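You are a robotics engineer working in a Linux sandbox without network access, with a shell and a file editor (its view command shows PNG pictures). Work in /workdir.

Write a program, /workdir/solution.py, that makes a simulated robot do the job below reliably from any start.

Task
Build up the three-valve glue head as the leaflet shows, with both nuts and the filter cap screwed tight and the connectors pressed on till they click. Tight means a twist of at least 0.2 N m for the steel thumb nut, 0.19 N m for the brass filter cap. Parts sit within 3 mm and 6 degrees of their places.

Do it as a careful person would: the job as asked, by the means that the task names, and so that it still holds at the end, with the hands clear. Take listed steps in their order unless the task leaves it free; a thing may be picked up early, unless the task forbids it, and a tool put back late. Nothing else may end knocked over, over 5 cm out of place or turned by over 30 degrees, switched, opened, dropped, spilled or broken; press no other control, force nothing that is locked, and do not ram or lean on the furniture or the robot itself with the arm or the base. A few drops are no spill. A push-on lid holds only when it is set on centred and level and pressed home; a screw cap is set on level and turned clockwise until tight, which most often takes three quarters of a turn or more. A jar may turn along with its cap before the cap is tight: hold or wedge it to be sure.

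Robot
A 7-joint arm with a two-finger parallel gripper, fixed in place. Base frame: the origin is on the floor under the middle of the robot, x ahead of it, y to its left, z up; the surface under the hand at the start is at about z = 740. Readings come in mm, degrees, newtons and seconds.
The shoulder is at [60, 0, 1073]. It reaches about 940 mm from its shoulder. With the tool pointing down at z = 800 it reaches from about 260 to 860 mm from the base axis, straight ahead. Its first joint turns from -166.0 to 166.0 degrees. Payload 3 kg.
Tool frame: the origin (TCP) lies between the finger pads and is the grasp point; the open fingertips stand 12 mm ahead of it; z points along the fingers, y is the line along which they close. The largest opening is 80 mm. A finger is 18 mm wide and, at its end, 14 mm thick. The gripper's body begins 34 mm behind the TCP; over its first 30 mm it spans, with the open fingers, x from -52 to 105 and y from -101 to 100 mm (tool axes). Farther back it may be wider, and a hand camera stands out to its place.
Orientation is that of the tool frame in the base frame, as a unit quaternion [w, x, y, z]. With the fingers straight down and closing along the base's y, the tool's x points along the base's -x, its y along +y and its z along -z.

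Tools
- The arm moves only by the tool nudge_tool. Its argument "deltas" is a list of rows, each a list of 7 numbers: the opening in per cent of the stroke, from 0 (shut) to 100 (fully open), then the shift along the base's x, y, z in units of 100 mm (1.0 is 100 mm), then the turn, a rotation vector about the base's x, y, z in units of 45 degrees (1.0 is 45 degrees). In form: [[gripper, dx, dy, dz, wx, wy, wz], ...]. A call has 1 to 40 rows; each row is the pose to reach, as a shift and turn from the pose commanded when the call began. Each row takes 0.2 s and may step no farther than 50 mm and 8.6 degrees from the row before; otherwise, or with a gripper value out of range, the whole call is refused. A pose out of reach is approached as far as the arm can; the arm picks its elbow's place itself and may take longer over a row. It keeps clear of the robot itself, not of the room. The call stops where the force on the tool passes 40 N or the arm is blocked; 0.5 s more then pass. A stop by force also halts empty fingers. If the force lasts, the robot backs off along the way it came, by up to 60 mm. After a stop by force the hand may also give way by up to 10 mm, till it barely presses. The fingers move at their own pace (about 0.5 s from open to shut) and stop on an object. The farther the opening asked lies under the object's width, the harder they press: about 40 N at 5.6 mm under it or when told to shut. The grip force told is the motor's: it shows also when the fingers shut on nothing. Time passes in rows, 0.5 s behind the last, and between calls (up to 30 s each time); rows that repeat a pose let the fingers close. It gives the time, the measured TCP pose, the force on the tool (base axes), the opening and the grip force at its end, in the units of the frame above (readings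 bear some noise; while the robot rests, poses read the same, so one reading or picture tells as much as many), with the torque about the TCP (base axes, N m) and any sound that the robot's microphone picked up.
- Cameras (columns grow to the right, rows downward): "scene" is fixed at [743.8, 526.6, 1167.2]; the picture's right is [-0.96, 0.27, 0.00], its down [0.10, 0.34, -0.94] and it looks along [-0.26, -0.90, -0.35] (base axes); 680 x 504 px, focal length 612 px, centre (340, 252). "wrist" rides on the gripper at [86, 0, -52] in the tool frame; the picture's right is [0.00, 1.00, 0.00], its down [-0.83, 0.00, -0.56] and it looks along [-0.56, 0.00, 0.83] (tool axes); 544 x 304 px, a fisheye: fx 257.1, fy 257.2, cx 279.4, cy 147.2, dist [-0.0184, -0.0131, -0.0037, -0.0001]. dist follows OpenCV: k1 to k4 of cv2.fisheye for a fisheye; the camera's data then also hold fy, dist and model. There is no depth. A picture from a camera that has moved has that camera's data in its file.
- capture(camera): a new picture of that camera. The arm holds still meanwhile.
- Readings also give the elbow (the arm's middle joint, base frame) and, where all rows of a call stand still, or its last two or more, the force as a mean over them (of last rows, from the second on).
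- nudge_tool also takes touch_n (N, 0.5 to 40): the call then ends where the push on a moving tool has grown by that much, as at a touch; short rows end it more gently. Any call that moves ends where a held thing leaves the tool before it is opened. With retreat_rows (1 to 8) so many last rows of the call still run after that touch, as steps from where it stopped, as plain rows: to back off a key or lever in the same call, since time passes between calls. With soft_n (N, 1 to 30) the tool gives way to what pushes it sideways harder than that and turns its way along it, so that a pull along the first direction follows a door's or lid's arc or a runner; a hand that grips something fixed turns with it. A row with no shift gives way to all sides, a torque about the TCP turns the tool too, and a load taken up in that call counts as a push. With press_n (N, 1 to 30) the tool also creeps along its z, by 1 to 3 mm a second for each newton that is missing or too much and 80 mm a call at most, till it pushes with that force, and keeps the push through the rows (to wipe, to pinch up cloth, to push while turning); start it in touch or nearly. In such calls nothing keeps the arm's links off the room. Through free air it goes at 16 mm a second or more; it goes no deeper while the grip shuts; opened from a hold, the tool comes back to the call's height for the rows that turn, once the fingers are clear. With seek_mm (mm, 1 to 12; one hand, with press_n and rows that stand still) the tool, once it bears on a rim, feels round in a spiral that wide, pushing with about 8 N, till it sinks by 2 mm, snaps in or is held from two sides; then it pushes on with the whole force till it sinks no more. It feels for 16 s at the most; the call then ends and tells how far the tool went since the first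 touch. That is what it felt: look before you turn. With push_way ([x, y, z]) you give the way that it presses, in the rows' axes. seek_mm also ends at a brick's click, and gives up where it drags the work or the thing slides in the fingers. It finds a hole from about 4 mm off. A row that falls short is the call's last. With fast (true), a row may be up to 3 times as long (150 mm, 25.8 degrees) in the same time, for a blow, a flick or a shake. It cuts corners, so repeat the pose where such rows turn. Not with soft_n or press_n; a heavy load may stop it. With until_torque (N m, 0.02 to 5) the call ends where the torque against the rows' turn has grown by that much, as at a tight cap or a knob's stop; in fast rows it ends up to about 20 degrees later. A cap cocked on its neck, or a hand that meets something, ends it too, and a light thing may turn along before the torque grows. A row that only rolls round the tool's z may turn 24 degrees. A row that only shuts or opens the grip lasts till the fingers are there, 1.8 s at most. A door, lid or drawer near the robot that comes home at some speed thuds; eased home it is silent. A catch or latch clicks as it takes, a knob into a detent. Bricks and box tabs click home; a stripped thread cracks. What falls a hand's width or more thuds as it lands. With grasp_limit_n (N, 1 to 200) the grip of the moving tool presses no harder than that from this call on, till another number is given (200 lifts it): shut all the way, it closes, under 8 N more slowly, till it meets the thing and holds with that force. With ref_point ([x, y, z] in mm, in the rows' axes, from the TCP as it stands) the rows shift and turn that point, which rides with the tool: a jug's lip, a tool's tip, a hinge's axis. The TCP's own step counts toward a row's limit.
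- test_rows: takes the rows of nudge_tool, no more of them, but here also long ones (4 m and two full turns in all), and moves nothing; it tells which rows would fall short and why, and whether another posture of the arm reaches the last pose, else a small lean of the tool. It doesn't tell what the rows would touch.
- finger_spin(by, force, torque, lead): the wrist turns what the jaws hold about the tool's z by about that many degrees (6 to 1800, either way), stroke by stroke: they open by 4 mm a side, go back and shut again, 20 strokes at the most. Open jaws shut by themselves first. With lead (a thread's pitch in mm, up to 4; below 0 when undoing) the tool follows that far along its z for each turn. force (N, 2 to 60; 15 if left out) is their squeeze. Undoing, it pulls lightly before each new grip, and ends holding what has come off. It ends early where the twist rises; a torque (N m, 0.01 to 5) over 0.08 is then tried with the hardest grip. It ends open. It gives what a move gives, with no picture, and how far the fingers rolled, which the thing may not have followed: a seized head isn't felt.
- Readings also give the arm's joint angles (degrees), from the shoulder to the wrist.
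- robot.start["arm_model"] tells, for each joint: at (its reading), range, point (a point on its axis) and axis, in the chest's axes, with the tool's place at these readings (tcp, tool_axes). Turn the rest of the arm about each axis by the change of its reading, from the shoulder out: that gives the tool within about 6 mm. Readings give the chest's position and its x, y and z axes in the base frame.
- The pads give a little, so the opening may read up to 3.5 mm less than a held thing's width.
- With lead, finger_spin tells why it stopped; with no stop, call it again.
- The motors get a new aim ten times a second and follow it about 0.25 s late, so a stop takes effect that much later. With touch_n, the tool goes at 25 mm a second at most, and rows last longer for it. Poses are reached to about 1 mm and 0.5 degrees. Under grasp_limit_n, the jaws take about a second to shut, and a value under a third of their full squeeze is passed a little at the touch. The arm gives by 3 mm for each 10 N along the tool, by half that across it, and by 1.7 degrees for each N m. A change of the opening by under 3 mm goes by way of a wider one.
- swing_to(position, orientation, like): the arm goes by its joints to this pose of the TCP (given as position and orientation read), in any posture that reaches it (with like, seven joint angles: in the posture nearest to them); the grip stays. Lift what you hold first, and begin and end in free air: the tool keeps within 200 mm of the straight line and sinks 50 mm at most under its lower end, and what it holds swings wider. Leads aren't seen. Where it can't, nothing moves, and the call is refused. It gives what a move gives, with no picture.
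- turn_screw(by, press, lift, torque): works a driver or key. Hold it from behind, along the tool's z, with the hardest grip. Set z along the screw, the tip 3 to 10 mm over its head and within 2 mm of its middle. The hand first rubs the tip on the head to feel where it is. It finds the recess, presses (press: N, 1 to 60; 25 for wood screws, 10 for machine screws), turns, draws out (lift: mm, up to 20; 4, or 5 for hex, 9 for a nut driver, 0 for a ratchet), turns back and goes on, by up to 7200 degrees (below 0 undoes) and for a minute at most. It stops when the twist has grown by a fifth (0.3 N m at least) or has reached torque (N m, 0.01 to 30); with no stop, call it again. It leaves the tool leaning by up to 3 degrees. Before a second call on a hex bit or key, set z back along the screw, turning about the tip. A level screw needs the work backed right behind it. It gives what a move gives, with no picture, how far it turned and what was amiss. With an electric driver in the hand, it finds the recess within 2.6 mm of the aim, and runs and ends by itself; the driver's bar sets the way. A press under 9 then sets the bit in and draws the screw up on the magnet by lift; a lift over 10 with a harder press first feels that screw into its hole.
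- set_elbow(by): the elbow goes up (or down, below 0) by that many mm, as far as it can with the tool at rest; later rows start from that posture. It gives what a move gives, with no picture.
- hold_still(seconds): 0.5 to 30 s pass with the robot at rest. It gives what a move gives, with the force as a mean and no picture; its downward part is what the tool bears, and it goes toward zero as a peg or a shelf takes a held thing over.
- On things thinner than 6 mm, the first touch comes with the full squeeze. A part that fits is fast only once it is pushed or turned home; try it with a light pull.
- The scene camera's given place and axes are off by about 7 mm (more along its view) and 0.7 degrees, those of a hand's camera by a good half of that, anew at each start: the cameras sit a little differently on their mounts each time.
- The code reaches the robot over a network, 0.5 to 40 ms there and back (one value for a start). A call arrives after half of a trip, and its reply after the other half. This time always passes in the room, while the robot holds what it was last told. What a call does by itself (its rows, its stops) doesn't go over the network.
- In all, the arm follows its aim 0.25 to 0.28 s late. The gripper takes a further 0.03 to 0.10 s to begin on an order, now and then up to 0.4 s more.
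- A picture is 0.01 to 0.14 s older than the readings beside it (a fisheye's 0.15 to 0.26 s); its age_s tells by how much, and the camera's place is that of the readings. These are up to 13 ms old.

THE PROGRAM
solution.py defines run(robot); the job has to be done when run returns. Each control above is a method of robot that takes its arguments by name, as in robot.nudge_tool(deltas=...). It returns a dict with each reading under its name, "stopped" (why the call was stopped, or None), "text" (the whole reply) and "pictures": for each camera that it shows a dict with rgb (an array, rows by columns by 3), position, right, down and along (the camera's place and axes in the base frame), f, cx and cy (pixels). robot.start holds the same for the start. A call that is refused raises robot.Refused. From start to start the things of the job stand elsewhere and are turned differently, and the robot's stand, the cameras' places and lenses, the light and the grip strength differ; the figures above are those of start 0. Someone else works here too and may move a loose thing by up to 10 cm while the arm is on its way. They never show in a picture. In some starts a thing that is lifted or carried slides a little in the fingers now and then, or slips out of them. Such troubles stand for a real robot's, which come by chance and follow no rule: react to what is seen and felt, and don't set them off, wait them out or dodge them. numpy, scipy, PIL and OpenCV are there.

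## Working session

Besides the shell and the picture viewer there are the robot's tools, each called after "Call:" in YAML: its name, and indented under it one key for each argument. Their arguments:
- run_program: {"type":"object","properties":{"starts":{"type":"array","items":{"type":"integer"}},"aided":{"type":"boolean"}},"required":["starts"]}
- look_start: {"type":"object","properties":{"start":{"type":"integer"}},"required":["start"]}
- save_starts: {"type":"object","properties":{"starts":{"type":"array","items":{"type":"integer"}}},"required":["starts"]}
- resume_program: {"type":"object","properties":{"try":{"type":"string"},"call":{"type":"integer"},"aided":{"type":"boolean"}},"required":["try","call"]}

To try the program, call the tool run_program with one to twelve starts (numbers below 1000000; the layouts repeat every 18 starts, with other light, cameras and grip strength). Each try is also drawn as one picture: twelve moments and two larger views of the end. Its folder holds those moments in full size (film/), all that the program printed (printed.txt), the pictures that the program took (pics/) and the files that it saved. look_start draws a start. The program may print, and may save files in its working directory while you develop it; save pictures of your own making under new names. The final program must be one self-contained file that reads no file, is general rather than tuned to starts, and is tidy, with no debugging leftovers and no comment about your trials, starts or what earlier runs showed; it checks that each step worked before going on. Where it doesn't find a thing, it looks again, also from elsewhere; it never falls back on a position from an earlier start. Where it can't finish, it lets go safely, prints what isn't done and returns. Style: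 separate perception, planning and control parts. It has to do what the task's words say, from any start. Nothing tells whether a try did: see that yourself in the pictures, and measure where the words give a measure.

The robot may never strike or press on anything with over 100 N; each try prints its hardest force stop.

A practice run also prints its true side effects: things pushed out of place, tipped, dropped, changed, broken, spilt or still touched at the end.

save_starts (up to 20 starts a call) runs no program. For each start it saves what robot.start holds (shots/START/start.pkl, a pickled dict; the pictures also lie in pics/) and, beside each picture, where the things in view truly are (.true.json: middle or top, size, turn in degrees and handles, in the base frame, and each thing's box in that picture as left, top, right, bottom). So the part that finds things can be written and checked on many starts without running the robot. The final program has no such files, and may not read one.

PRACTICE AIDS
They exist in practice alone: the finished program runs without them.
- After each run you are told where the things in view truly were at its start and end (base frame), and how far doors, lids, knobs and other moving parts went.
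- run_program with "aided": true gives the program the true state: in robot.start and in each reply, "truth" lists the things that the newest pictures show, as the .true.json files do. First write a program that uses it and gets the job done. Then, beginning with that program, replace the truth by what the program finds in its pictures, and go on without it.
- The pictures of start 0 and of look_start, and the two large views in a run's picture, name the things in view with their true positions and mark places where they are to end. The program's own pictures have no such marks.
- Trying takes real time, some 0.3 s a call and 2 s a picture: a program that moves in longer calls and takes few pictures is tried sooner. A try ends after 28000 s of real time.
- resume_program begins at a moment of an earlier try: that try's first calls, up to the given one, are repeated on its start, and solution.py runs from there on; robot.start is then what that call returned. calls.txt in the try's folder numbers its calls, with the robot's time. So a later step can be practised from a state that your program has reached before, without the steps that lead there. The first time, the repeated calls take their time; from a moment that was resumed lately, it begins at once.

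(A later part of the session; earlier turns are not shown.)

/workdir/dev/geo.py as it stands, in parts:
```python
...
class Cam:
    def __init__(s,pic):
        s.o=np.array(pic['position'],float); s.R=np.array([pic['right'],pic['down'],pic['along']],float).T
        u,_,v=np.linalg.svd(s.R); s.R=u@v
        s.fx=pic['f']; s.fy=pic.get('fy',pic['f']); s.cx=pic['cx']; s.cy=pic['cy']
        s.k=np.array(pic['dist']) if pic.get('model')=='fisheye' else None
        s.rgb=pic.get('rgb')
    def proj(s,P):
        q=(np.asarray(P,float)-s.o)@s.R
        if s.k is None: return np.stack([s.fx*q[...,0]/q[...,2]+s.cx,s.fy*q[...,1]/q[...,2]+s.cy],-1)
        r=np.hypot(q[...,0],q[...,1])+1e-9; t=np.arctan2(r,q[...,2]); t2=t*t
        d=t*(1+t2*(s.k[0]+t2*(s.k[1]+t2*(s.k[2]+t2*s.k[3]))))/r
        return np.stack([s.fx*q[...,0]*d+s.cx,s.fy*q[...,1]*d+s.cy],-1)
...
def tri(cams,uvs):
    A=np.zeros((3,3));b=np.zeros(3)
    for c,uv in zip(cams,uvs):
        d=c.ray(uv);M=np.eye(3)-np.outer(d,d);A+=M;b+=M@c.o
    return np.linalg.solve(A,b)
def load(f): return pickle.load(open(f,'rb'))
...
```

View /workdir/view/m.png

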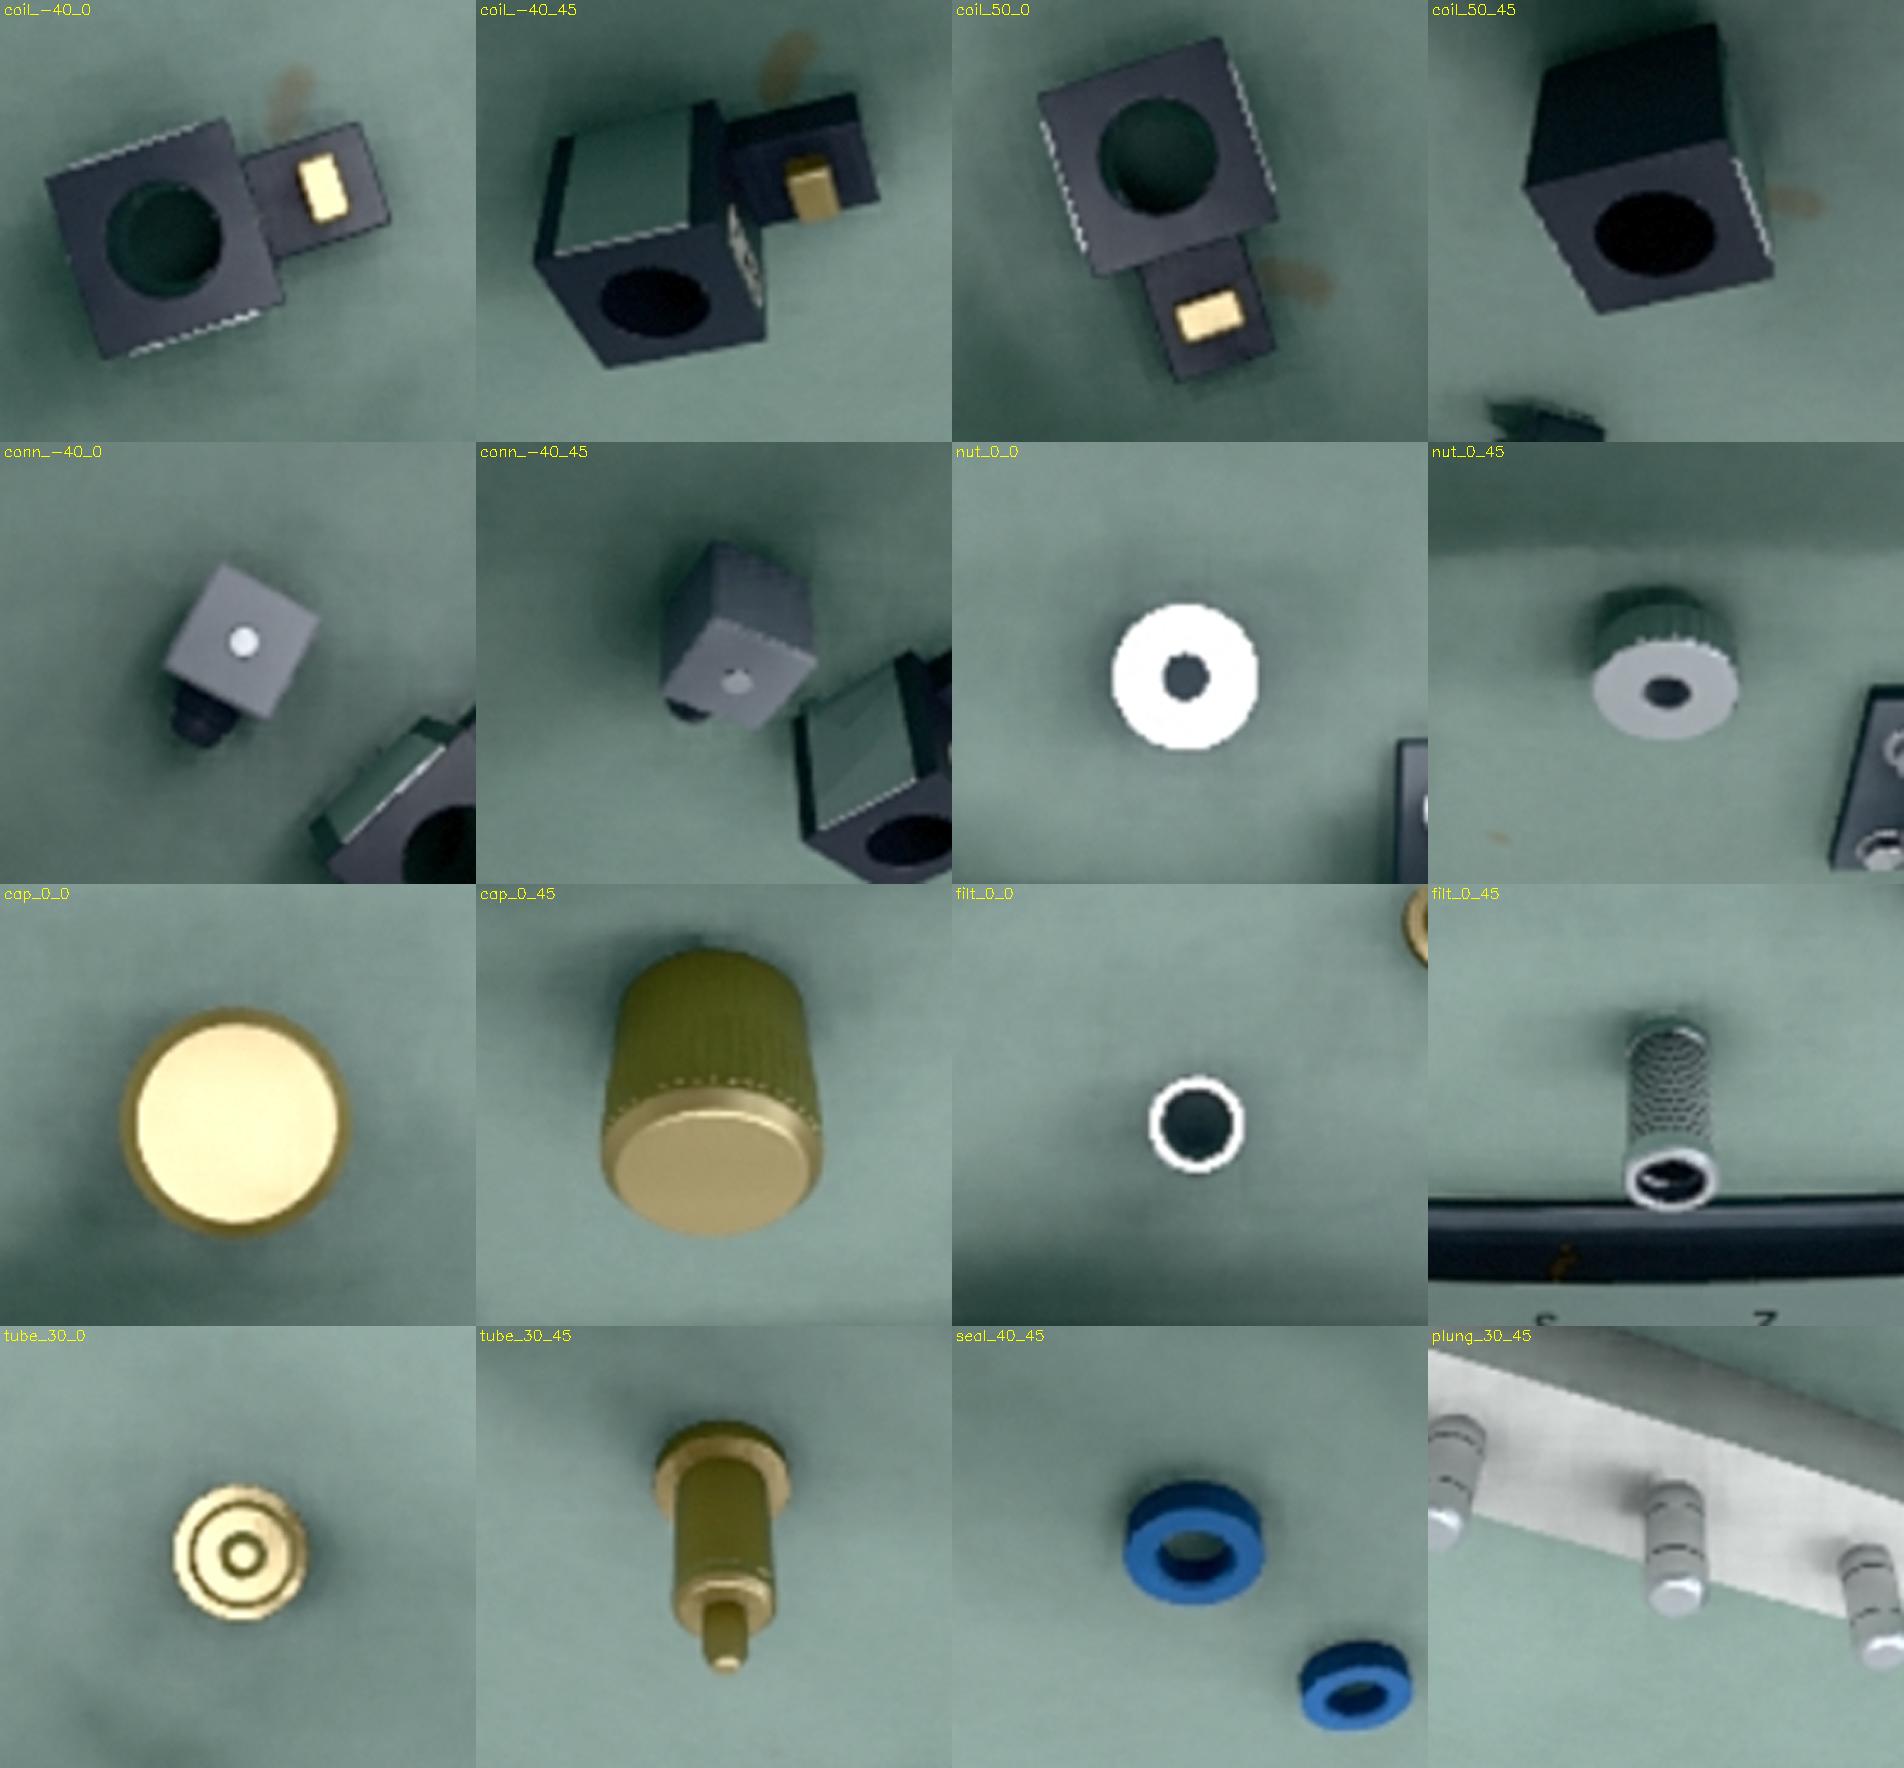

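```bash
cd /workdir/dev; cat > fit0.py <<'EOF'
from geo import *
from scipy.optimize import least_squares
from scipy.ndimage import map_coordinates
np.set_printoptions(precision=2,suppress=True,linewidth=160)
def rz(d): return Rot.from_euler('z',d,degrees=True).as_matrix()
def line(a,b,n):
    a=np.array(a,float);b=np.array(b,float);t=(np.arange(n)+.5)/n*.9+.05
    return a+t[:,None]*(b-a),np.tile((b-a)/np.linalg.norm(b-a),(n,1))
def circ(c,r,n):
    t=np.arange(n)/n*2*np.pi
    return np.array(c)+r*np.stack([np.cos(t),np.sin(t),0*t],1),np.stack([-np.sin(t),np.cos(t),0*t],1)
def sil(c,r,z0,z1,eye,n):
    d=eye[:2]-np.array(c);D=np.linalg.norm(d);d=d/D;p=np.array([-d[1],d[0]]);k=min(r/D,.99)
    out=[]
    for s in (1,-1):
        q=np.array(c)+r*(k*d+s*np.sqrt(1-k*k)*p)
        out.append(line([*q,z0],[*q,z1],n))
    return out
def corrected(pic,x):
    c=Cam(pic); c.o=c.o+c.R@x[:3]; c.R=c.R@Rot.from_rotvec(x[3:6],degrees=True).as_matrix(); return c
def measure(c,P,T,rng,img=None):
    uv=c.proj(P);t=c.proj(P+.1*T)-uv;t/=np.linalg.norm(t,axis=1,keepdims=True)+1e-12
    n=np.stack([t[:,1],-t[:,0]],1)
    s=np.arange(-rng-1,rng+1.01,.25)
    prof=0
    img=c.rgb.astype(np.float32)
    for k in (-1,0,1):
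        q=(uv[:,None]+s[None,:,None]*n[:,None]+k*t[:,None]).astype(np.float32)
        prof=prof+cv2.remap(img,q[...,0],q[...,1],cv2.INTER_CUBIC)/3
    g=np.linalg.norm(prof[:,4:]-prof[:,:-4],axis=2);ss=s[2:-2]
    i=np.argmax((g*np.exp(-.5*(ss/rng)**2))[:,1:-1],1)+1;a=np.arange(len(i))
    for _ in range(3):
        i=np.clip(i+(g[a,i+1]>g[a,i]).astype(int)-(g[a,i-1]>g[a,i]),1,len(ss)-2)
    den=g[a,i-1]-2*g[a,i]+g[a,i+1]
    off=ss[i]+.25*np.clip(.5*(g[a,i-1]-g[a,i+1])/np.minimum(den,-1e-6),-1,1)
    ok=(uv[:,0]>40)&(uv[:,0]<510)&(uv[:,1]>4)&(uv[:,1]<300)&(g[a,i]>12)&(abs(off)<rng)
    fing=(uv[:,1]>215)&(((uv[:,0]<198)&(uv[:,0]>90))|((uv[:,0]>368)&(uv[:,0]<470)))
    return uv+off[:,None]*n,n,ok&~fing,g[a,i]
def draw(c,P,sc=3,col=(0,0,255),im=None):
    if im is None: im=cv2.resize(c.rgb[:,:,::-1],None,fx=sc,fy=sc,interpolation=cv2.INTER_CUBIC)
    for u in c.proj(P): cv2.circle(im,tuple(np.round(((u+.5)*sc-.5)*4).astype(int)),3,col,-1,cv2.LINE_AA,2)
    return im
EOF
cat > cal0.py <<'EOF'
from fit0 import *
names=[f'c{i}' for i in range(13)]+['s2']
recs=[load(f'../runs/005_start0/{n}.pkl') for n in names]
cs=[Cam(r['pic']) for r in recs]
f=lambda x,y:((x%653)/1.2-.1,(y%365)/1.2-.1)
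for us in ([(167,141),(1514,1244),(807,140),(234,763)],[(167,205),(1514,1291),(825,194),(194,808)],[(496,141),(1756,1244),(1155,138)],[(496,203),(1756,1291),(1141,192),(429,1039)]):
    print(tri([cs[0],cs[11],cs[1],cs[6]][:len(us)],[f(*u) for u in us]))
EOF
python3 cal0.py
```

```text
[ 367.96 -430.44  796.81]
[ 403.18 -463.7   797.11]
[ 546.57 -251.1   796.88]
[ 580.12 -284.45  796.32]
```

```bash
cd /workdir/dev; cat > cal0.py <<'EOF'
from fit0 import *
names=[f'c{i}' for i in range(13)]+['s2']
recs=[load(f'../runs/005_start0/{n}.pkl') for n in names]
keys=dict(X=497.4,Y=-336.2,yaw=-134.8,zt=796.5,x0=-92,x1=160,hw=23.5,rs=4,zs=866,px=134,pro=17,pri=13,zp=805,bri=3.5,zb=806,pitch=66,bro=6.5,ys=0)
K=list(keys);x=np.r_[np.zeros(6),list(keys.values())]
def model(x,eye,lev):
    d=dict(zip(K,x[6:]));R=rz(d['yaw']);o=np.array([d['X'],d['Y'],0]);e=(eye-o)@R
    z=d['zt'];h=d['hw'];y=d['ys']
    E=[line([d['x0'],y-h,z],[d['x1'],y-h,z],40),line([d['x0'],y+h,z],[d['x1'],y+h,z],40),line([d['x0'],y-h,z],[d['x0'],y+h,z],10),line([d['x1'],y-h,z],[d['x1'],y+h,z],10)]
    if lev>0:
        for s in (-.5,.5):
            E+=sil([s*d['pitch'],0],d['rs'],z+5,d['zs']-4,eye=e,n=8)
        E+=[circ([d['px'],0,d['zp']],d['pri'],20)]
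        for s in (-1,0,1): E+=sil([s*d['pitch'],0],d['bro'],z+1,d['zb']-2,eye=e,n=3)
    P=np.vstack([a for a,b in E]);T=np.vstack([b for a,b in E])
    return P@R.T+o,T@R.T
def solve(x,rng,lev,free):
    obs=[]
    for r in recs:
        c=corrected(r['pic'],x);P,T=model(x,c.o,lev);obs.append(measure(c,P,T,rng))
    def res(v,split=False):
        y=x.copy();y[free]=v;out=[]
        for r,(uv,n,ok,g) in zip(recs,obs):
            c=corrected(r['pic'],y);P,T=model(y,c.o,lev);out.append(((c.proj(P)-uv)*n).sum(1)[ok])
        return out if split else np.concatenate(out)
    s=least_squares(res,x[free],loss='cauchy',f_scale=.15*rng)
    y=x.copy();y[free]=s.x
    print(rng,[round(float(np.median(abs(a))*1.48),2) for a in res(s.x,True)])
    return y
fr=list(range(6))+[6+K.index(k) for k in 'X Y yaw zt x1 hw'.split()]
for rng in (6,4,3): x=solve(x,rng,0,fr)
fr=list(range(6))+[6+K.index(k) for k in 'X Y yaw zt x0 x1 hw rs px pri zp pitch bro ys'.split()]
for rng in (4,3,2,2): x=solve(x,rng,1,fr)
print(x[:6],{k:round(float(v),2) for k,v in zip(K,x[6:])})
np.save('x0.npy',x)
ims=[]
for i in (0,1,2,12):
    c=corrected(recs[i]['pic'],x);ims.append(draw(c,model(x,c.o,1)[0],2))
cv2.imwrite('../view/m.png',np.vstack([np.hstack(ims[:2]),np.hstack(ims[2:])]))
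EOF
time python3 cal0.py
```

```text
6 [0.35, 0.29, 0.15, 0.32, 0.29, 0.14, 0.35, 0.25, 0.39, 0.31, 0.18, 0.36, 0.49, 0.29]
4 [0.32, 0.29, 0.15, 0.29, 0.29, 0.15, 0.36, 0.26, 0.39, 0.28, 0.18, 0.36, 0.45, 0.31]
3 [0.33, 0.28, 0.14, 0.29, 0.28, 0.14, 0.37, 0.24, 0.38, 0.28, 0.16, 0.37, 0.45, 0.31]
4 [0.4, 0.28, 0.22, 0.37, 0.35, 0.21, 0.51, 0.27, 0.39, 0.33, 0.24, 0.43, 0.41, 0.35]
3 [0.39, 0.28, 0.19, 0.35, 0.26, 0.18, 0.42, 0.29, 0.39, 0.34, 0.24, 0.4, 0.42, 0.29]
2 [0.36, 0.29, 0.2, 0.33, 0.26, 0.19, 0.4, 0.3, 0.38, 0.31, 0.23, 0.38, 0.41, 0.29]
2 [0.35, 0.28, 0.19, 0.32, 0.26, 0.18, 0.41, 0.31, 0.37, 0.33, 0.24, 0.39, 0.41, 0.3]
[-1.11 -1.69 -1.   -0.69  0.02  0.31] {'X': 497.01, 'Y': -337.85, 'yaw': -135.0, 'zt': 796.55, 'x0': -93.92, 'x1': 158.19, 'hw': 23.34, 'rs': 3.88, 'zs': 866.0, 'px': 132.36, 'pro': 17.0, 'pri': 12.1, 'zp': 807.49, 'bri': 3.5, 'zb': 806.0, 'pitch': 65.59, 'bro': 6.48, 'ys': -0.0}
real	0m4.958s
user	0m8.932s
sys	0m0.108s
```

View /workdir/view/m.png

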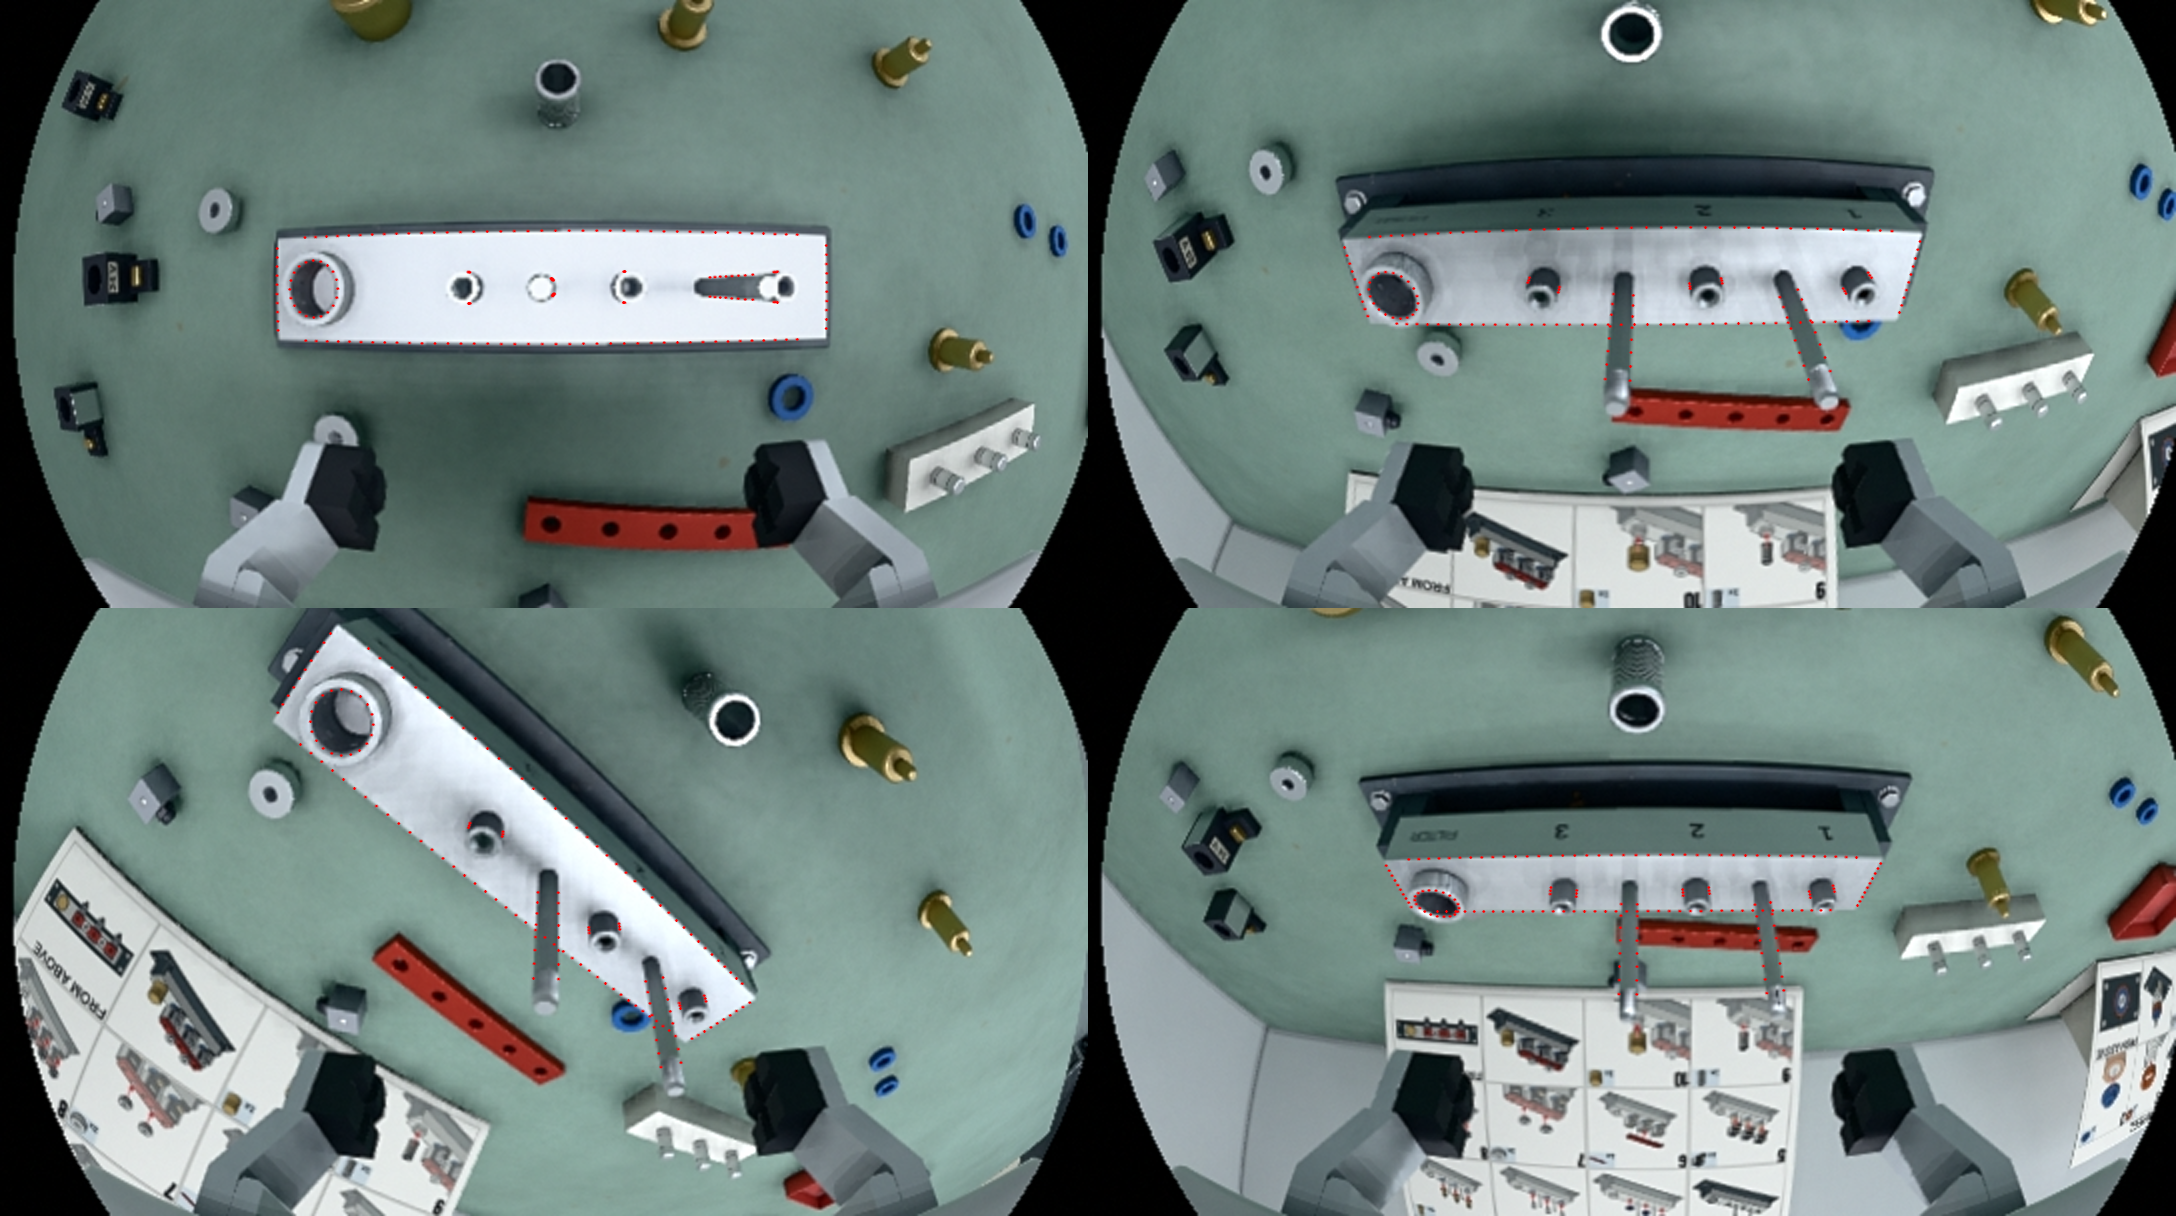

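```bash
cd /workdir/dev; cat > p1_core.py <<'EOF'
"""Builds the three-valve glue head of the leaflet.

Lengths are in mm, angles in degrees, forces in N; poses are 4x4 matrices in the base frame.
The parts of this file: geometry, the models of the kit, perception, planning, control, the job.
"""
import itertools

import cv2
import numpy as np
from scipy import ndimage
from scipy.spatial.transform import Rotation

# ----------------------------------------------------------------------------------------------
# Geometry
# ----------------------------------------------------------------------------------------------

X, Y, Z = np.eye(3)


def unit(v):
    v = np.asarray(v, float)
    return v / (np.linalg.norm(v, axis=-1, keepdims=True) + 1e-12)


def shift(x=0.0, y=0.0, z=0.0):
    pose = np.eye(4)
    pose[:3, 3] = x, y, z
    return pose


def turn(axis, degrees):
    pose = np.eye(4)
    pose[:3, :3] = Rotation.from_rotvec(np.asarray(axis, float) * degrees, degrees=True).as_matrix()
    return pose


def inverse(pose):
    out = np.eye(4)
    out[:3, :3] = pose[:3, :3].T
    out[:3, 3] = -pose[:3, 3] @ pose[:3, :3]
    return out


def apply(pose, points):
    return np.asarray(points, float) @ pose[:3, :3].T + pose[:3, 3]


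def nudged(pose, twist):
    """The pose after a shift and a turn (six numbers) in its own axes."""
    return pose @ shift(*twist[:3]) @ turn(twist[3:], 1.0)


def twist_of(pose):
    return np.r_[pose[:3, 3], Rotation.from_matrix(pose[:3, :3]).as_rotvec(degrees=True)]


def gap(a, b):
    """Shift and rotation vector, in base axes, that lead from pose a to pose b."""
    spin = Rotation.from_matrix(b[:3, :3] @ a[:3, :3].T).as_rotvec(degrees=True)
    return b[:3, 3] - a[:3, 3], spin


def between(a, b, share):
    move, spin = gap(a, b)
    pose = turn(spin, share) @ a
    pose[:3, 3] = a[:3, 3] + move * share
    return pose


def yaw_of(pose):
    return float(np.degrees(np.arctan2(pose[1, 0], pose[0, 0])))


def angle_between(a, b):
    return float(np.degrees(np.arccos(np.clip(unit(a) @ unit(b), -1, 1))))


def wrap(degrees, period=360.0):
    return (degrees + period / 2) % period - period / 2


def distance(a, b):
    return float(np.linalg.norm(a[:3, 3] - b[:3, 3]))


class Solid:
    """A convex body: its bounding planes, its corners and sample points on its edges.

    An edge sample is a row of point, tangent and the normals of the two faces that meet there.
    """
    SIDES = 12

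    def __init__(self, planes=None, corners=None, edges=None, mantle=None):
        self.planes = planes
        self.corners = corners
        self.edges = np.zeros((0, 4, 3)) if edges is None else edges
        self.mantle = mantle


def box(x0, x1, y0, y1, z0, z1, step=3.0, edges='all'):
    low, high = np.array([x0, y0, z0], float), np.array([x1, y1, z1], float)
    planes = np.array([[*a, h] for a, h in zip(np.eye(3), high)]
                      + [[*-a, -l] for a, l in zip(np.eye(3), low)])
    samples = []
    for along in range(3):
        a, b = [k for k in range(3) if k != along]
        count = max(2, int((high[along] - low[along]) / step))
        for sa, sb in itertools.product((-1, 1), repeat=2):
            if edges == 'none' or (edges == 'top' and (b, sb) != (2, 1)):
                continue
            rows = np.zeros((count, 4, 3))
            rows[:, 0, along] = np.linspace(low[along], high[along], count + 2)[1:-1]
            rows[:, 0, a] = high[a] if sa > 0 else low[a]
            rows[:, 0, b] = high[b] if sb > 0 else low[b]
            rows[:, 1, along], rows[:, 2, a], rows[:, 3, b] = 1, sa, sb
            samples.append(rows)
    corners = np.array(list(itertools.product((x0, x1), (y0, y1), (z0, z1))), float)
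    return Solid(np.resize(planes, (Solid.SIDES + 2, 4)), corners,
                 np.concatenate(samples) if samples else None)


def spokes(count):
    angles = (np.arange(count) + 0.5) * 2 * np.pi / count
    return np.stack([np.cos(angles), np.sin(angles), 0 * angles], 1)


def circle_samples(radius, z, face, wall, frame):
    out = spokes(int(np.clip(2.2 * radius, 10, 36)))
    rows = np.stack([radius * out + z * Z, np.cross(Z, out), face * Z + 0 * out,
                     out if wall else face * Z + 0 * out], 1) @ frame[:3, :3].T
    rows[:, 0] += frame[:3, 3]
    return rows


def rod(radius, z0, z1, frame=np.eye(4), rims=(True, True), sides=True):
    """A cylinder along the z of its frame; rims and sides tell which outlines show in pictures."""
    out = spokes(Solid.SIDES)
    normals = np.vstack([out, Z, -Z]) @ frame[:3, :3].T
    offsets = np.r_[np.full(Solid.SIDES, radius * np.cos(np.pi / Solid.SIDES)), z1, -z0]
    corners = apply(frame, np.vstack([radius * spokes(16) + z * Z for z in (z0, z1)]))
    samples = [circle_samples(radius, z, face, True, frame)
               for z, face, shown in zip((z0, z1), (-1, 1), rims) if shown]
    return Solid(np.c_[normals, offsets + normals @ frame[:3, 3]], corners,
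                 np.concatenate(samples) if samples else None,
                 (frame, radius, z0, z1) if sides else None)


def rim(radius, z, frame=np.eye(4), face=1):
    """The edge of a hole or a spot on a flat face."""
    return Solid(edges=circle_samples(radius, z, face, False, frame))


class Shape:
    """A rigid thing made of convex solids."""

    def __init__(self, *solids):
        self.solids = [s for s in solids if s.planes is not None]
        self.planes = np.array([s.planes for s in self.solids])
        self.corners = np.vstack([s.corners for s in self.solids])
        self.edges = np.concatenate([s.edges for s in solids])
        self.mantles = [s.mantle for s in solids if s.mantle]
        self.middle = (self.corners.min(0) + self.corners.max(0)) / 2
        self.radius = np.linalg.norm(self.corners - self.middle, axis=1).max()

    def outline(self, eye):
        """Points and tangents of the edges that face the eye, in the shape's own frame."""
        facing = np.einsum('nkj,nj->nk', self.edges[:, 2:], unit(eye - self.edges[:, 0])).max(1) > 0.02
        points, tangents = [self.edges[facing, 0]], [self.edges[facing, 1]]
        for frame, radius, z0, z1 in self.mantles:
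            level = apply(inverse(frame), eye) * (1, 1, 0)
            near = radius / (np.linalg.norm(level) + 1e-9)
            if near < 0.8:
                heights = np.linspace(z0, z1, max(2, int((z1 - z0) / 2.5)) + 2)[1:-1, None] * Z
                for side in (-1, 1):
                    foot = near * unit(level) + side * np.sqrt(1 - near ** 2) * np.cross(Z, unit(level))
                    points.append(apply(frame, radius * foot + heights))
                    tangents.append(np.tile(frame[:3, 2], (len(heights), 1)))
        return np.vstack(points), np.vstack(tangents)

    def hides(self, eye, points, margin=-0.25):
        """Which points lie behind this shape (grown by margin), all in the shape's own frame."""
        sight = eye - points
        length = np.linalg.norm(sight, axis=1)
        sight = sight / length[:, None]
        along = ((self.middle - points) * sight).sum(1)
        aside = np.linalg.norm(self.middle - points - along[:, None] * sight, axis=1)
        near = np.flatnonzero((aside < self.radius + abs(margin)) & (along > -self.radius))
        hidden = np.zeros(len(points), bool)
        if len(near):
            normals = self.planes[..., :3].reshape(-1, 3).T
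            slack = self.planes[..., 3].ravel() + margin - points[near] @ normals
            rate = sight[near] @ normals + 1e-9
            size = (len(near), *self.planes.shape[:2])
            cross = (slack / rate).reshape(size)
            leaving = (rate > 0).reshape(size)
            enter = np.where(leaving, 0, cross).max(2).clip(0)
            leave = np.minimum(np.where(leaving, cross, np.inf).min(2), length[near, None])
            hidden[near] = (leave > enter + 0.05).any(1)
        return hidden

    def clearance(self, points):
        """About how far the points (own frame) are from the shape; below 0 inside it."""
        heights = np.einsum('nj,skj->nsk', points, self.planes[..., :3]) - self.planes[..., 3]
        return heights.max(2).min(1)


class Body:
    """A shape at a pose."""

    def __init__(self, kind, pose, shape=None):
        self.kind = kind
        self.pose = pose
        self.shape = shape or SHAPES[kind]

    @property
    def place(self):
        return self.pose[:3, 3]

    @property
    def middle(self):
        return apply(self.pose, self.shape.middle)

    def hides(self, eye, points, margin=-0.25):
        back = inverse(self.pose)
        return self.shape.hides(apply(back, eye), apply(back, points), margin)

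EOF
cat > p3_view.py <<'EOF'
# ----------------------------------------------------------------------------------------------
# Perception: cameras and the fitting of shapes to edges
# ----------------------------------------------------------------------------------------------


class Mount:
    """How the hand camera really sits, as a correction of the place that is told for it."""

    def __init__(self):
        self.correction = np.eye(4)
        self.zoom = 1.0


class View:
    """A picture with its camera and, for the hand camera, the state of the hand."""
    FIELD = np.radians(58)

    def __init__(self, picture, mount=None, tool=None, width=80.0):
        left, _, right = np.linalg.svd(np.array([picture[k] for k in ('right', 'down', 'along')], float).T)
        self.told = shift(*picture['position'])
        self.told[:3, :3] = left @ right
        self.mount = mount or Mount()
        self.wobble = np.eye(4)
        self.focal = np.array([picture['f'], picture.get('fy', picture['f'])], float)
        self.centre = np.array([picture['cx'], picture['cy']], float)
        self.dist = np.array(picture['dist']) if picture.get('model') == 'fisheye' else None
        self.image = np.asarray(picture['rgb'])[..., :3].astype(np.float32)
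        self.tool = tool
        self.fingers = [] if tool is None else [Body('hand', tool, hand_shape(width))]

    @property
    def pose(self):
        return self.told @ self.mount.correction @ self.wobble

    @property
    def eye(self):
        return self.pose[:3, 3]

    def bend(self, angle):
        k, square = self.dist, angle * angle
        return 1 + square * (k[0] + square * (k[1] + square * (k[2] + square * k[3])))

    def pixels(self, local):
        side = np.hypot(local[..., 0], local[..., 1]) + 1e-9
        if self.dist is None:
            scale = 1 / np.maximum(local[..., 2], 1e-3)
        else:
            angle = np.minimum(np.arctan2(side, local[..., 2]), 1.3)
            scale = angle * self.bend(angle) / side
        return local[..., :2] * scale[..., None] * self.focal * self.mount.zoom + self.centre

    def project(self, points):
        return self.pixels(apply(inverse(self.pose), points))

    def rays(self, pixels):
        flat = (np.asarray(pixels, float) - self.centre) / self.focal / self.mount.zoom
        side = np.linalg.norm(flat, axis=-1, keepdims=True) + 1e-9
        angle = np.arctan(side) if self.dist is None else np.minimum(side, 1.15)
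        if self.dist is not None:
            for _ in range(6):
                angle = np.minimum(side, 1.15) / self.bend(angle)
        return np.concatenate([flat / side * np.sin(angle), np.cos(angle)], -1) @ self.pose[:3, :3].T

    def on_level(self, pixels, z):
        rays = self.rays(pixels)
        return self.eye + rays * ((z - self.eye[2]) / np.minimum(rays[..., 2:], -1e-3))

    def frames(self, pixels, border=3):
        height, width = self.image.shape[:2]
        inside = ((pixels >= border) & (pixels <= (width - 1 - border, height - 1 - border))).all(-1)
        if self.dist is not None:
            inside &= np.linalg.norm((pixels - self.centre) / self.focal, axis=-1) < self.FIELD
        return inside

    def sees(self, points, others=()):
        seen = self.frames(self.project(points))
        for body in (*self.fingers, *others):
            index = np.flatnonzero(seen)
            if len(index):
                seen[index] = ~body.hides(self.eye, points[index])
        return seen


def sample(image, pixels, how=cv2.INTER_LINEAR):
    pixels = np.asarray(pixels, np.float32)
    grid = pixels if pixels.ndim == 3 else pixels[None]
    values = cv2.remap(image, grid[..., 0], grid[..., 1], how, borderMode=cv2.BORDER_REPLICATE)
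    return values if pixels.ndim == 3 else values[0]


def match_edges(view, body, others, span):
    """Seeks the picture's edge across each visible outline point of the body, up to span pixels off.

    Gives the points, the edge normals in the picture, the offsets found and their weights.
    """
    eye = view.eye
    local, tangents = body.shape.outline(apply(inverse(body.pose), eye))
    points = apply(body.pose, local)
    seen = view.sees(points, [body] + [o for o in others if o is not body])
    if not seen.any():
        return np.zeros((0, 3)), np.zeros((0, 2)), np.zeros(0), np.zeros(0)
    points, tangents = points[seen], tangents[seen] @ body.pose[:3, :3].T
    pixels = view.project(points)
    along = unit(view.project(points + 0.1 * tangents) - pixels)
    across = np.stack([along[:, 1], -along[:, 0]], 1)
    steps = np.arange(-span - 1, span + 1.01, 0.25)
    line = pixels[:, None] + steps[:, None] * across[:, None]
    profile = sum(sample(view.image, line + k * along[:, None], cv2.INTER_CUBIC) for k in (-1, 0, 1)) / 3
    slope = np.linalg.norm(profile[:, 4:] - profile[:, :-4], axis=2)
    steps = steps[3:-3]
    before, here, after = slope[:, :-2], slope[:, 1:-1], slope[:, 2:]
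    merit = np.sqrt(np.minimum(here, 90)) * np.exp(-(steps / span) ** 2) * ((here >= before) & (here >= after))
    pick = np.arange(len(points)), merit.argmax(1)
    curve = np.minimum(before[pick] - 2 * here[pick] + after[pick], -1e-6)
    offsets = steps[pick[1]] + 0.125 * np.clip((before[pick] - after[pick]) / curve, -1, 1)
    weights = np.clip((here[pick] - 5) / 20, 0, 1) * (merit[pick] > 0)
    return points, across, offsets, weights


def edge_rates(view, frame, points, across):
    """How far the edges move in the picture as the points follow a twist of the frame."""
    pixels = view.project(points)
    pull = np.stack([((view.project(points + 0.02 * axis) - pixels) * across).sum(1) / 0.02
                     for axis in frame[:3, :3].T], 1)
    return np.c_[pull, np.cross(apply(inverse(frame), points), pull) * np.pi / 180]


def trust(offsets, weights, span):
    return weights / (1 + (offsets / max(0.45, 0.3 * span)) ** 2) ** 2 / 0.5 ** 2


def fit(body, views, doubt, others=(), spans=(4, 3, 2, 1.5)):
    """Moves the body till its outline lies on the edges of the views.

    doubt: how unsure its pose is, as six standard deviations in its own axes.
    Gives the share of the outline that found an edge.
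    """
    first, stiffness = body.pose, np.diag(1 / np.maximum(doubt, 1e-3) ** 2)
    share = 0.0
    for span in spans:
        found = [(view, *match_edges(view, body, others, span)) for view in views]
        found = [f for f in found if len(f[1])]
        if sum(len(f[1]) for f in found) < 8:
            return 0.0
        rates = np.vstack([edge_rates(view, body.pose, points, across) for view, points, across, _, _ in found])
        offsets, weights = (np.concatenate([f[k] for f in found]) for k in (3, 4))
        drift, step = twist_of(inverse(first) @ body.pose), np.zeros(6)
        for width in (2 * span, span, span):
            weighed = rates.T * trust(offsets - rates @ step, weights, width)
            step = np.linalg.solve(weighed @ rates + stiffness, weighed @ offsets - stiffness @ drift)
        body.pose = nudged(body.pose, step)
        share = float(np.mean(weights * np.exp(-((offsets - rates @ step) / 0.9) ** 2)))
    return share


def calibrate(views, bodies, doubts, spans=(4, 3, 2, 1.5, 1.5)):
    """Fits the camera's mount together with the bodies and the small pose errors of each view."""
    mount = views[0].mount
    sigma = np.r_[3, 3, 3, 0.5, 0.5, 0.5, ZOOM_DOUBT, np.ravel(doubts), np.tile(WOBBLE, len(views))]
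    stiffness = np.diag(1 / np.maximum(sigma, 1e-4) ** 2)
    firsts = [b.pose for b in bodies]
    for span in spans:
        blocks = []
        for (v, view), (b, body) in itertools.product(enumerate(views), enumerate(bodies)):
            points, across, offsets, weights = match_edges(view, body, bodies, span)
            if len(points):
                rates = np.zeros((len(points), len(sigma)))
                at = 7 + 6 * (len(bodies) + v)
                rates[:, :6] = rates[:, at:at + 6] = -edge_rates(view, view.pose, points, across)
                rates[:, 6] = ((view.project(points) - view.centre) * across).sum(1)
                rates[:, 7 + 6 * b:13 + 6 * b] = edge_rates(view, body.pose, points, across)
                blocks.append((rates, offsets, weights))
        rates, offsets, weights = (np.concatenate(part) for part in zip(*blocks))
        drift = np.concatenate([twist_of(mount.correction), [mount.zoom - 1]]
                               + [twist_of(inverse(f) @ b.pose) for f, b in zip(firsts, bodies)]
                               + [twist_of(view.wobble) for view in views])
        step = np.zeros(len(sigma))
        for width in (2 * span, span, span):
            weighed = rates.T * trust(offsets - rates @ step, weights, width) / 4
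            step = np.linalg.solve(weighed @ rates + stiffness, weighed @ offsets - stiffness @ drift)
        mount.correction, mount.zoom = nudged(mount.correction, step[:6]), mount.zoom + step[6]
        twists = step[7:].reshape(-1, 6)
        for body, twist in zip(bodies, twists):
            body.pose = nudged(body.pose, twist)
        for view, twist in zip(views, twists[len(bodies):]):
            view.wobble = nudged(view.wobble, twist)
    return float(np.mean(weights * np.exp(-((offsets - rates @ step) / 0.9) ** 2)))

EOF
cat > model0.py <<'EOF'
import pickle,glob,json
exec(open('/workdir/dev/p1_core.py').read())
exec(open('/workdir/dev/p3_view.py').read())
np.set_printoptions(precision=2,suppress=True,linewidth=170)
ZOOM_DOUBT=0.01; WOBBLE=[.15,.15,.15,.04,.04,.04]
def hand_shape(w):
    s=[]
    for g in (1,-1):
        y=sorted([g*(w/2-1.5),g*(w/2+16)]);s.append(box(-10.5,10.5,*y,-14,13.5,edges='none'))
        y=sorted([g*(w/2),g*(w/2+28)]);s.append(box(-12,12,*y,-40,-10,edges='none'))
    s.append(box(-24,24,-102,102,-100,-32,edges='none'))
    return Shape(*s)
at=lambda x,y=0:shift(x,y,0)
GL=turn(X,90)
M=dict(
manifold=(lambda d:Shape(box(d['x0'],d['x1'],-d['hw'],d['hw'],d['zu'],d['zt'],edges='top'),box(d['bx0'],d['bx1'],-d['bw'],d['bw'],0,d['bz'],step=6),box(d['x0'],d['x1'],-20,20,0,d['zu'],edges='none'),
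   *[rod(d['rs'],d['zt'],d['zs'],at(s*d['pitch']),rims=(0,1)) for s in(-.5,.5)],*[rod(d['bro'],d['zt'],d['zb'],at(s*d['pitch']),rims=(1,1)) for s in(-1,0,1)],*[rim(d['bri'],d['zb'],at(s*d['pitch'])) for s in(-1,0,1)],rod(d['pro'],d['zt'],d['zp'],at(d['px'])),rim(d['pri'],d['zp'],at(d['px']))),
   dict(x0=-94,x1=158,hw=23,zu=32,zt=56,bx0=-124,bx1=188,bw=37,bz=6,rs=4,zs=126,pitch=66,bro=6.5,bri=3.2,zb=67,pro=16,pri=12,zp=67,px=132.5)),
seal=(lambda d:Shape(rod(d['r'],0,d['h']),rim(d['ri'],d['h'])),dict(r=13,h=8,ri=7.3)),
tube=(lambda d:Shape(rod(d['rf'],0,d['hf']),rod(d['r'],d['hf'],d['h']),rod(d['rt'],d['h'],d['ht'],rims=(1,0)),rod(d['rtt'],d['ht'],d['htt'],rims=(0,1),sides=False)),dict(rf=14,hf=4,r=9.3,h=40,rt=4,ht=48,rtt=2.5,htt=51)),
coil=(lambda d:Shape(box(-d['w'],d['w'],-d['l'],d['l'],0,d['h']),rim(d['ri'],d['h']),box(-d['lw'],d['lw'],d['ly'],-d['l'],0,d['lh']),box(-d['tw'],d['tw'],d['ty']-d['tt'],d['ty']+d['tt'],d['lh'],d['th'],step=2)),dict(w=17,l=17,h=34,ri=10.5,lw=11,ly=-43,lh=8,tw=6,ty=-31,tt=3.5,th=15)),
connector=(lambda d:Shape(box(-d['w'],d['w'],-d['l'],d['l'],0,d['h']),rim(d['ri'],d['h']),rod(d['gr'],d['l'],d['gl'],shift(0,0,d['gz'])@GL,rims=(0,0)),rod(d['gr2'],d['gl'],d['gl2'],shift(0,0,d['gz'])@GL,rims=(0,1))),dict(w=11,l=11,h=24,ri=2.7,gr=6,gl=17,gz=13,gr2=4.5,gl2=21)),
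nut=(lambda d:Shape(rod(d['r'],d['h0'],d['h']),rim(d['ri'],d['h']),rod(d['r0'],0,d['h0'],rims=(1,0))),dict(r=13,h=16,h0=4,r0=10,ri=4)),
cap=(lambda d:Shape(rod(d['r'],0,d['h']),rod(d['rt'],d['h'],d['ht'],rims=(0,1),sides=False)),dict(r=19,h=41,rt=16,ht=44)),
filter=(lambda d:Shape(rod(d['r'],0,d['h']),rim(d['ri'],d['h'])),dict(r=11,h=46,ri=8)),
bar=(lambda d:Shape(box(-d['l'],d['l'],-d['w'],d['w'],0,d['h']),*[rim(d['ra'] if k%2 else d['rb'],d['h'],at(k*d['p'])) for k in range(-2,3)]),dict(l=79,w=12,h=10,ra=5,rb=5,p=33)),
plunger=(lambda d:Shape(rod(d['r'],d['h0'],d['h'],rims=(1,0)),rod(d['rt'],d['h'],d['ht'],rims=(0,1),sides=False)),dict(r=6,h0=24,h=48.5,rt=4.5,ht=50)),
rack=(lambda d:Shape(box(-d['l'],d['l'],-d['w'],d['w'],0,d['h'])),dict(l=68,w=16,h=28)),
)
SHAPES={k:f(d) for k,(f,d) in M.items()}
def mkview(f,mount):
    r=pickle.load(open(f,'rb'));T=shift(*r['p']);T[:3,:3]=r['R']
    v=View(r['pic'],mount,T,r['width']);v.name=f.split('/')[-1][:-4];return v
def P(x,y,yaw=0,z=740): return shift(x,y,z)@turn(Z,yaw)
def overlay(view,bodies,sc=3,crop=None,others=None):
    im=cv2.resize(view.image.astype(np.uint8)[:,:,::-1],None,fx=sc,fy=sc,interpolation=cv2.INTER_CUBIC)
    for b in bodies:
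        pts=match_edges(view,b,bodies if others is None else others,2)[0]
        if len(pts):
            for u in view.project(pts): cv2.circle(im,tuple(np.round(((u+.5)*sc-.5)*4).astype(int)),4,(0,0,255) if b.kind!='bar' else (0,255,255),-1,cv2.LINE_AA,2)
    if crop is not None:
        u=view.project(crop[0]);h=crop[1]
        im=cv2.copyMakeBorder(im,*[int(h*sc)]*4,cv2.BORDER_CONSTANT)
        x,y=np.round(np.clip(u,0,view.image.shape[1::-1])*sc).astype(int);im=im[y:y+2*int(h*sc),x:x+2*int(h*sc)]
    return im
def grid(ims,cols,out='/workdir/view/m.png'):
    h=max(i.shape[0] for i in ims); w=max(i.shape[1] for i in ims)
    m=np.zeros(((len(ims)+cols-1)//cols*h,cols*w,3),np.uint8)
    for k,i in enumerate(ims): m[k//cols*h:k//cols*h+i.shape[0],k%cols*w:k%cols*w+i.shape[1]]=i
    cv2.imwrite(out,m)
def fitdims(kind,bodies,views,allb,keys=None,spans=(2.5,2,1.5,1.5),prior=1.5):
    f,d=M[kind];keys=keys or list(d)
    for span in spans:
        J=[];r=[];w=[]
        for b in bodies:
            for v in views:
                if np.linalg.norm(v.eye-b.middle)>330: continue
                pts,ac,off,wt=match_edges(v,b,allb,span)
                if len(pts)<3: continue
                eye=apply(inverse(b.pose),v.eye);loc=apply(inverse(b.pose),pts)
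                o0=b.shape.outline(eye)[0];idx=np.argmin(((loc[:,None]-o0[None])**2).sum(2),1)
                cols=[]
                for k in keys:
                    col=np.zeros(len(pts))
                    for e in (1e-4,-1e-4):
                        kk=(k,e)
                        if kk not in cache: cache[kk]=f({**d,k:d[k]+e})
                        o1=cache[kk].outline(eye)[0]
                        if len(o1)==len(o0):
                            col=((v.project(apply(b.pose,o1[idx]))-v.project(pts))*ac).sum(1)/e
                            if abs(col).max()<50: break
                            col=np.zeros(len(pts))
                    cols.append(col)
                J.append(np.array(cols).T);r.append(off);w.append(wt)
        J=np.vstack(J);r=np.concatenate(r);w=np.concatenate(w);s=np.zeros(len(keys))
        for wd in (2*span,span,span):
            W=J.T*trust(r-J@s,w,wd);s=np.linalg.solve(W@J+np.eye(len(keys))/prior**2,W@r)
        for k,x in zip(keys,s): d[k]+=x
        cache.clear()
        SHAPES[kind]=f(d)
        for b in allb:
            if b.kind==kind:b.shape=SHAPES[kind]
    print(kind,{k:round(float(x),2) for k,x in d.items()})
cache={}
EOF
cat > cal1.py <<'EOF'
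from model0 import *
import time
mount=Mount();mount.correction=nudged(np.eye(4),np.load('x0.npy')[:6])
views=[mkview(f,mount) for f in sorted(glob.glob('../runs/005_start0/*.pkl')) if not f.endswith(('s0.pkl','s1.pkl','s3.pkl'))]
T=json.load(open('../shots/0/pics/000_scene.true.json'))['things']
N={'small blue seal':'seal','plunger needle':'plunger','core tube':'tube','black valve coil':'coil','red clamp bar':'bar','short filter screen':'filter','grey connector':'connector'}
B=[Body('manifold',P(497,-337.85,-135))];TR=[None]
for t in T:
    k=N[t['name']];p=P(*t['centre'][:2],t['yaw'],t['foot_top_z'][0])
    if k=='coil':p=p@shift(0,13,0)
    if k=='connector':p=p@shift(0,5,0)
    B.append(Body(k,p));TR.append(p)
B+=[Body('nut',P(299,-469)),Body('nut',P(449,-501)),Body('cap',P(283,-314)),Body('rack',P(752.3,-238.7,-127))]
V={v.name:v for v in views}
for b in B[-4:]: print(b.kind,fit(b,views,[3,3,0,0,0,2 if b.kind=='rack' else 0],B),b.place)
grid([overlay(V[n],B,1.8) for n in ('c1','c12','coil_-40_45','conn_-40_45','cap_0_45','plung_30_45')],2)
pickle.dump([(b.kind,b.pose) for b in B],open('B0.pkl','wb'))
EOF
time python3 cal1.py
```

```text
nut 0.5933880559477519 [ 299.09 -468.45  740.  ]
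nut 0.6105050289655133 [ 448.4  -501.89  740.  ]
cap 0.5475539157437422 [ 283.48 -314.72  740.  ]
rack 0.5335680225625921 [ 752.06 -238.69  740.  ]
real	0m1.385s
user	0m1.401s
sys	0m0.117s
```

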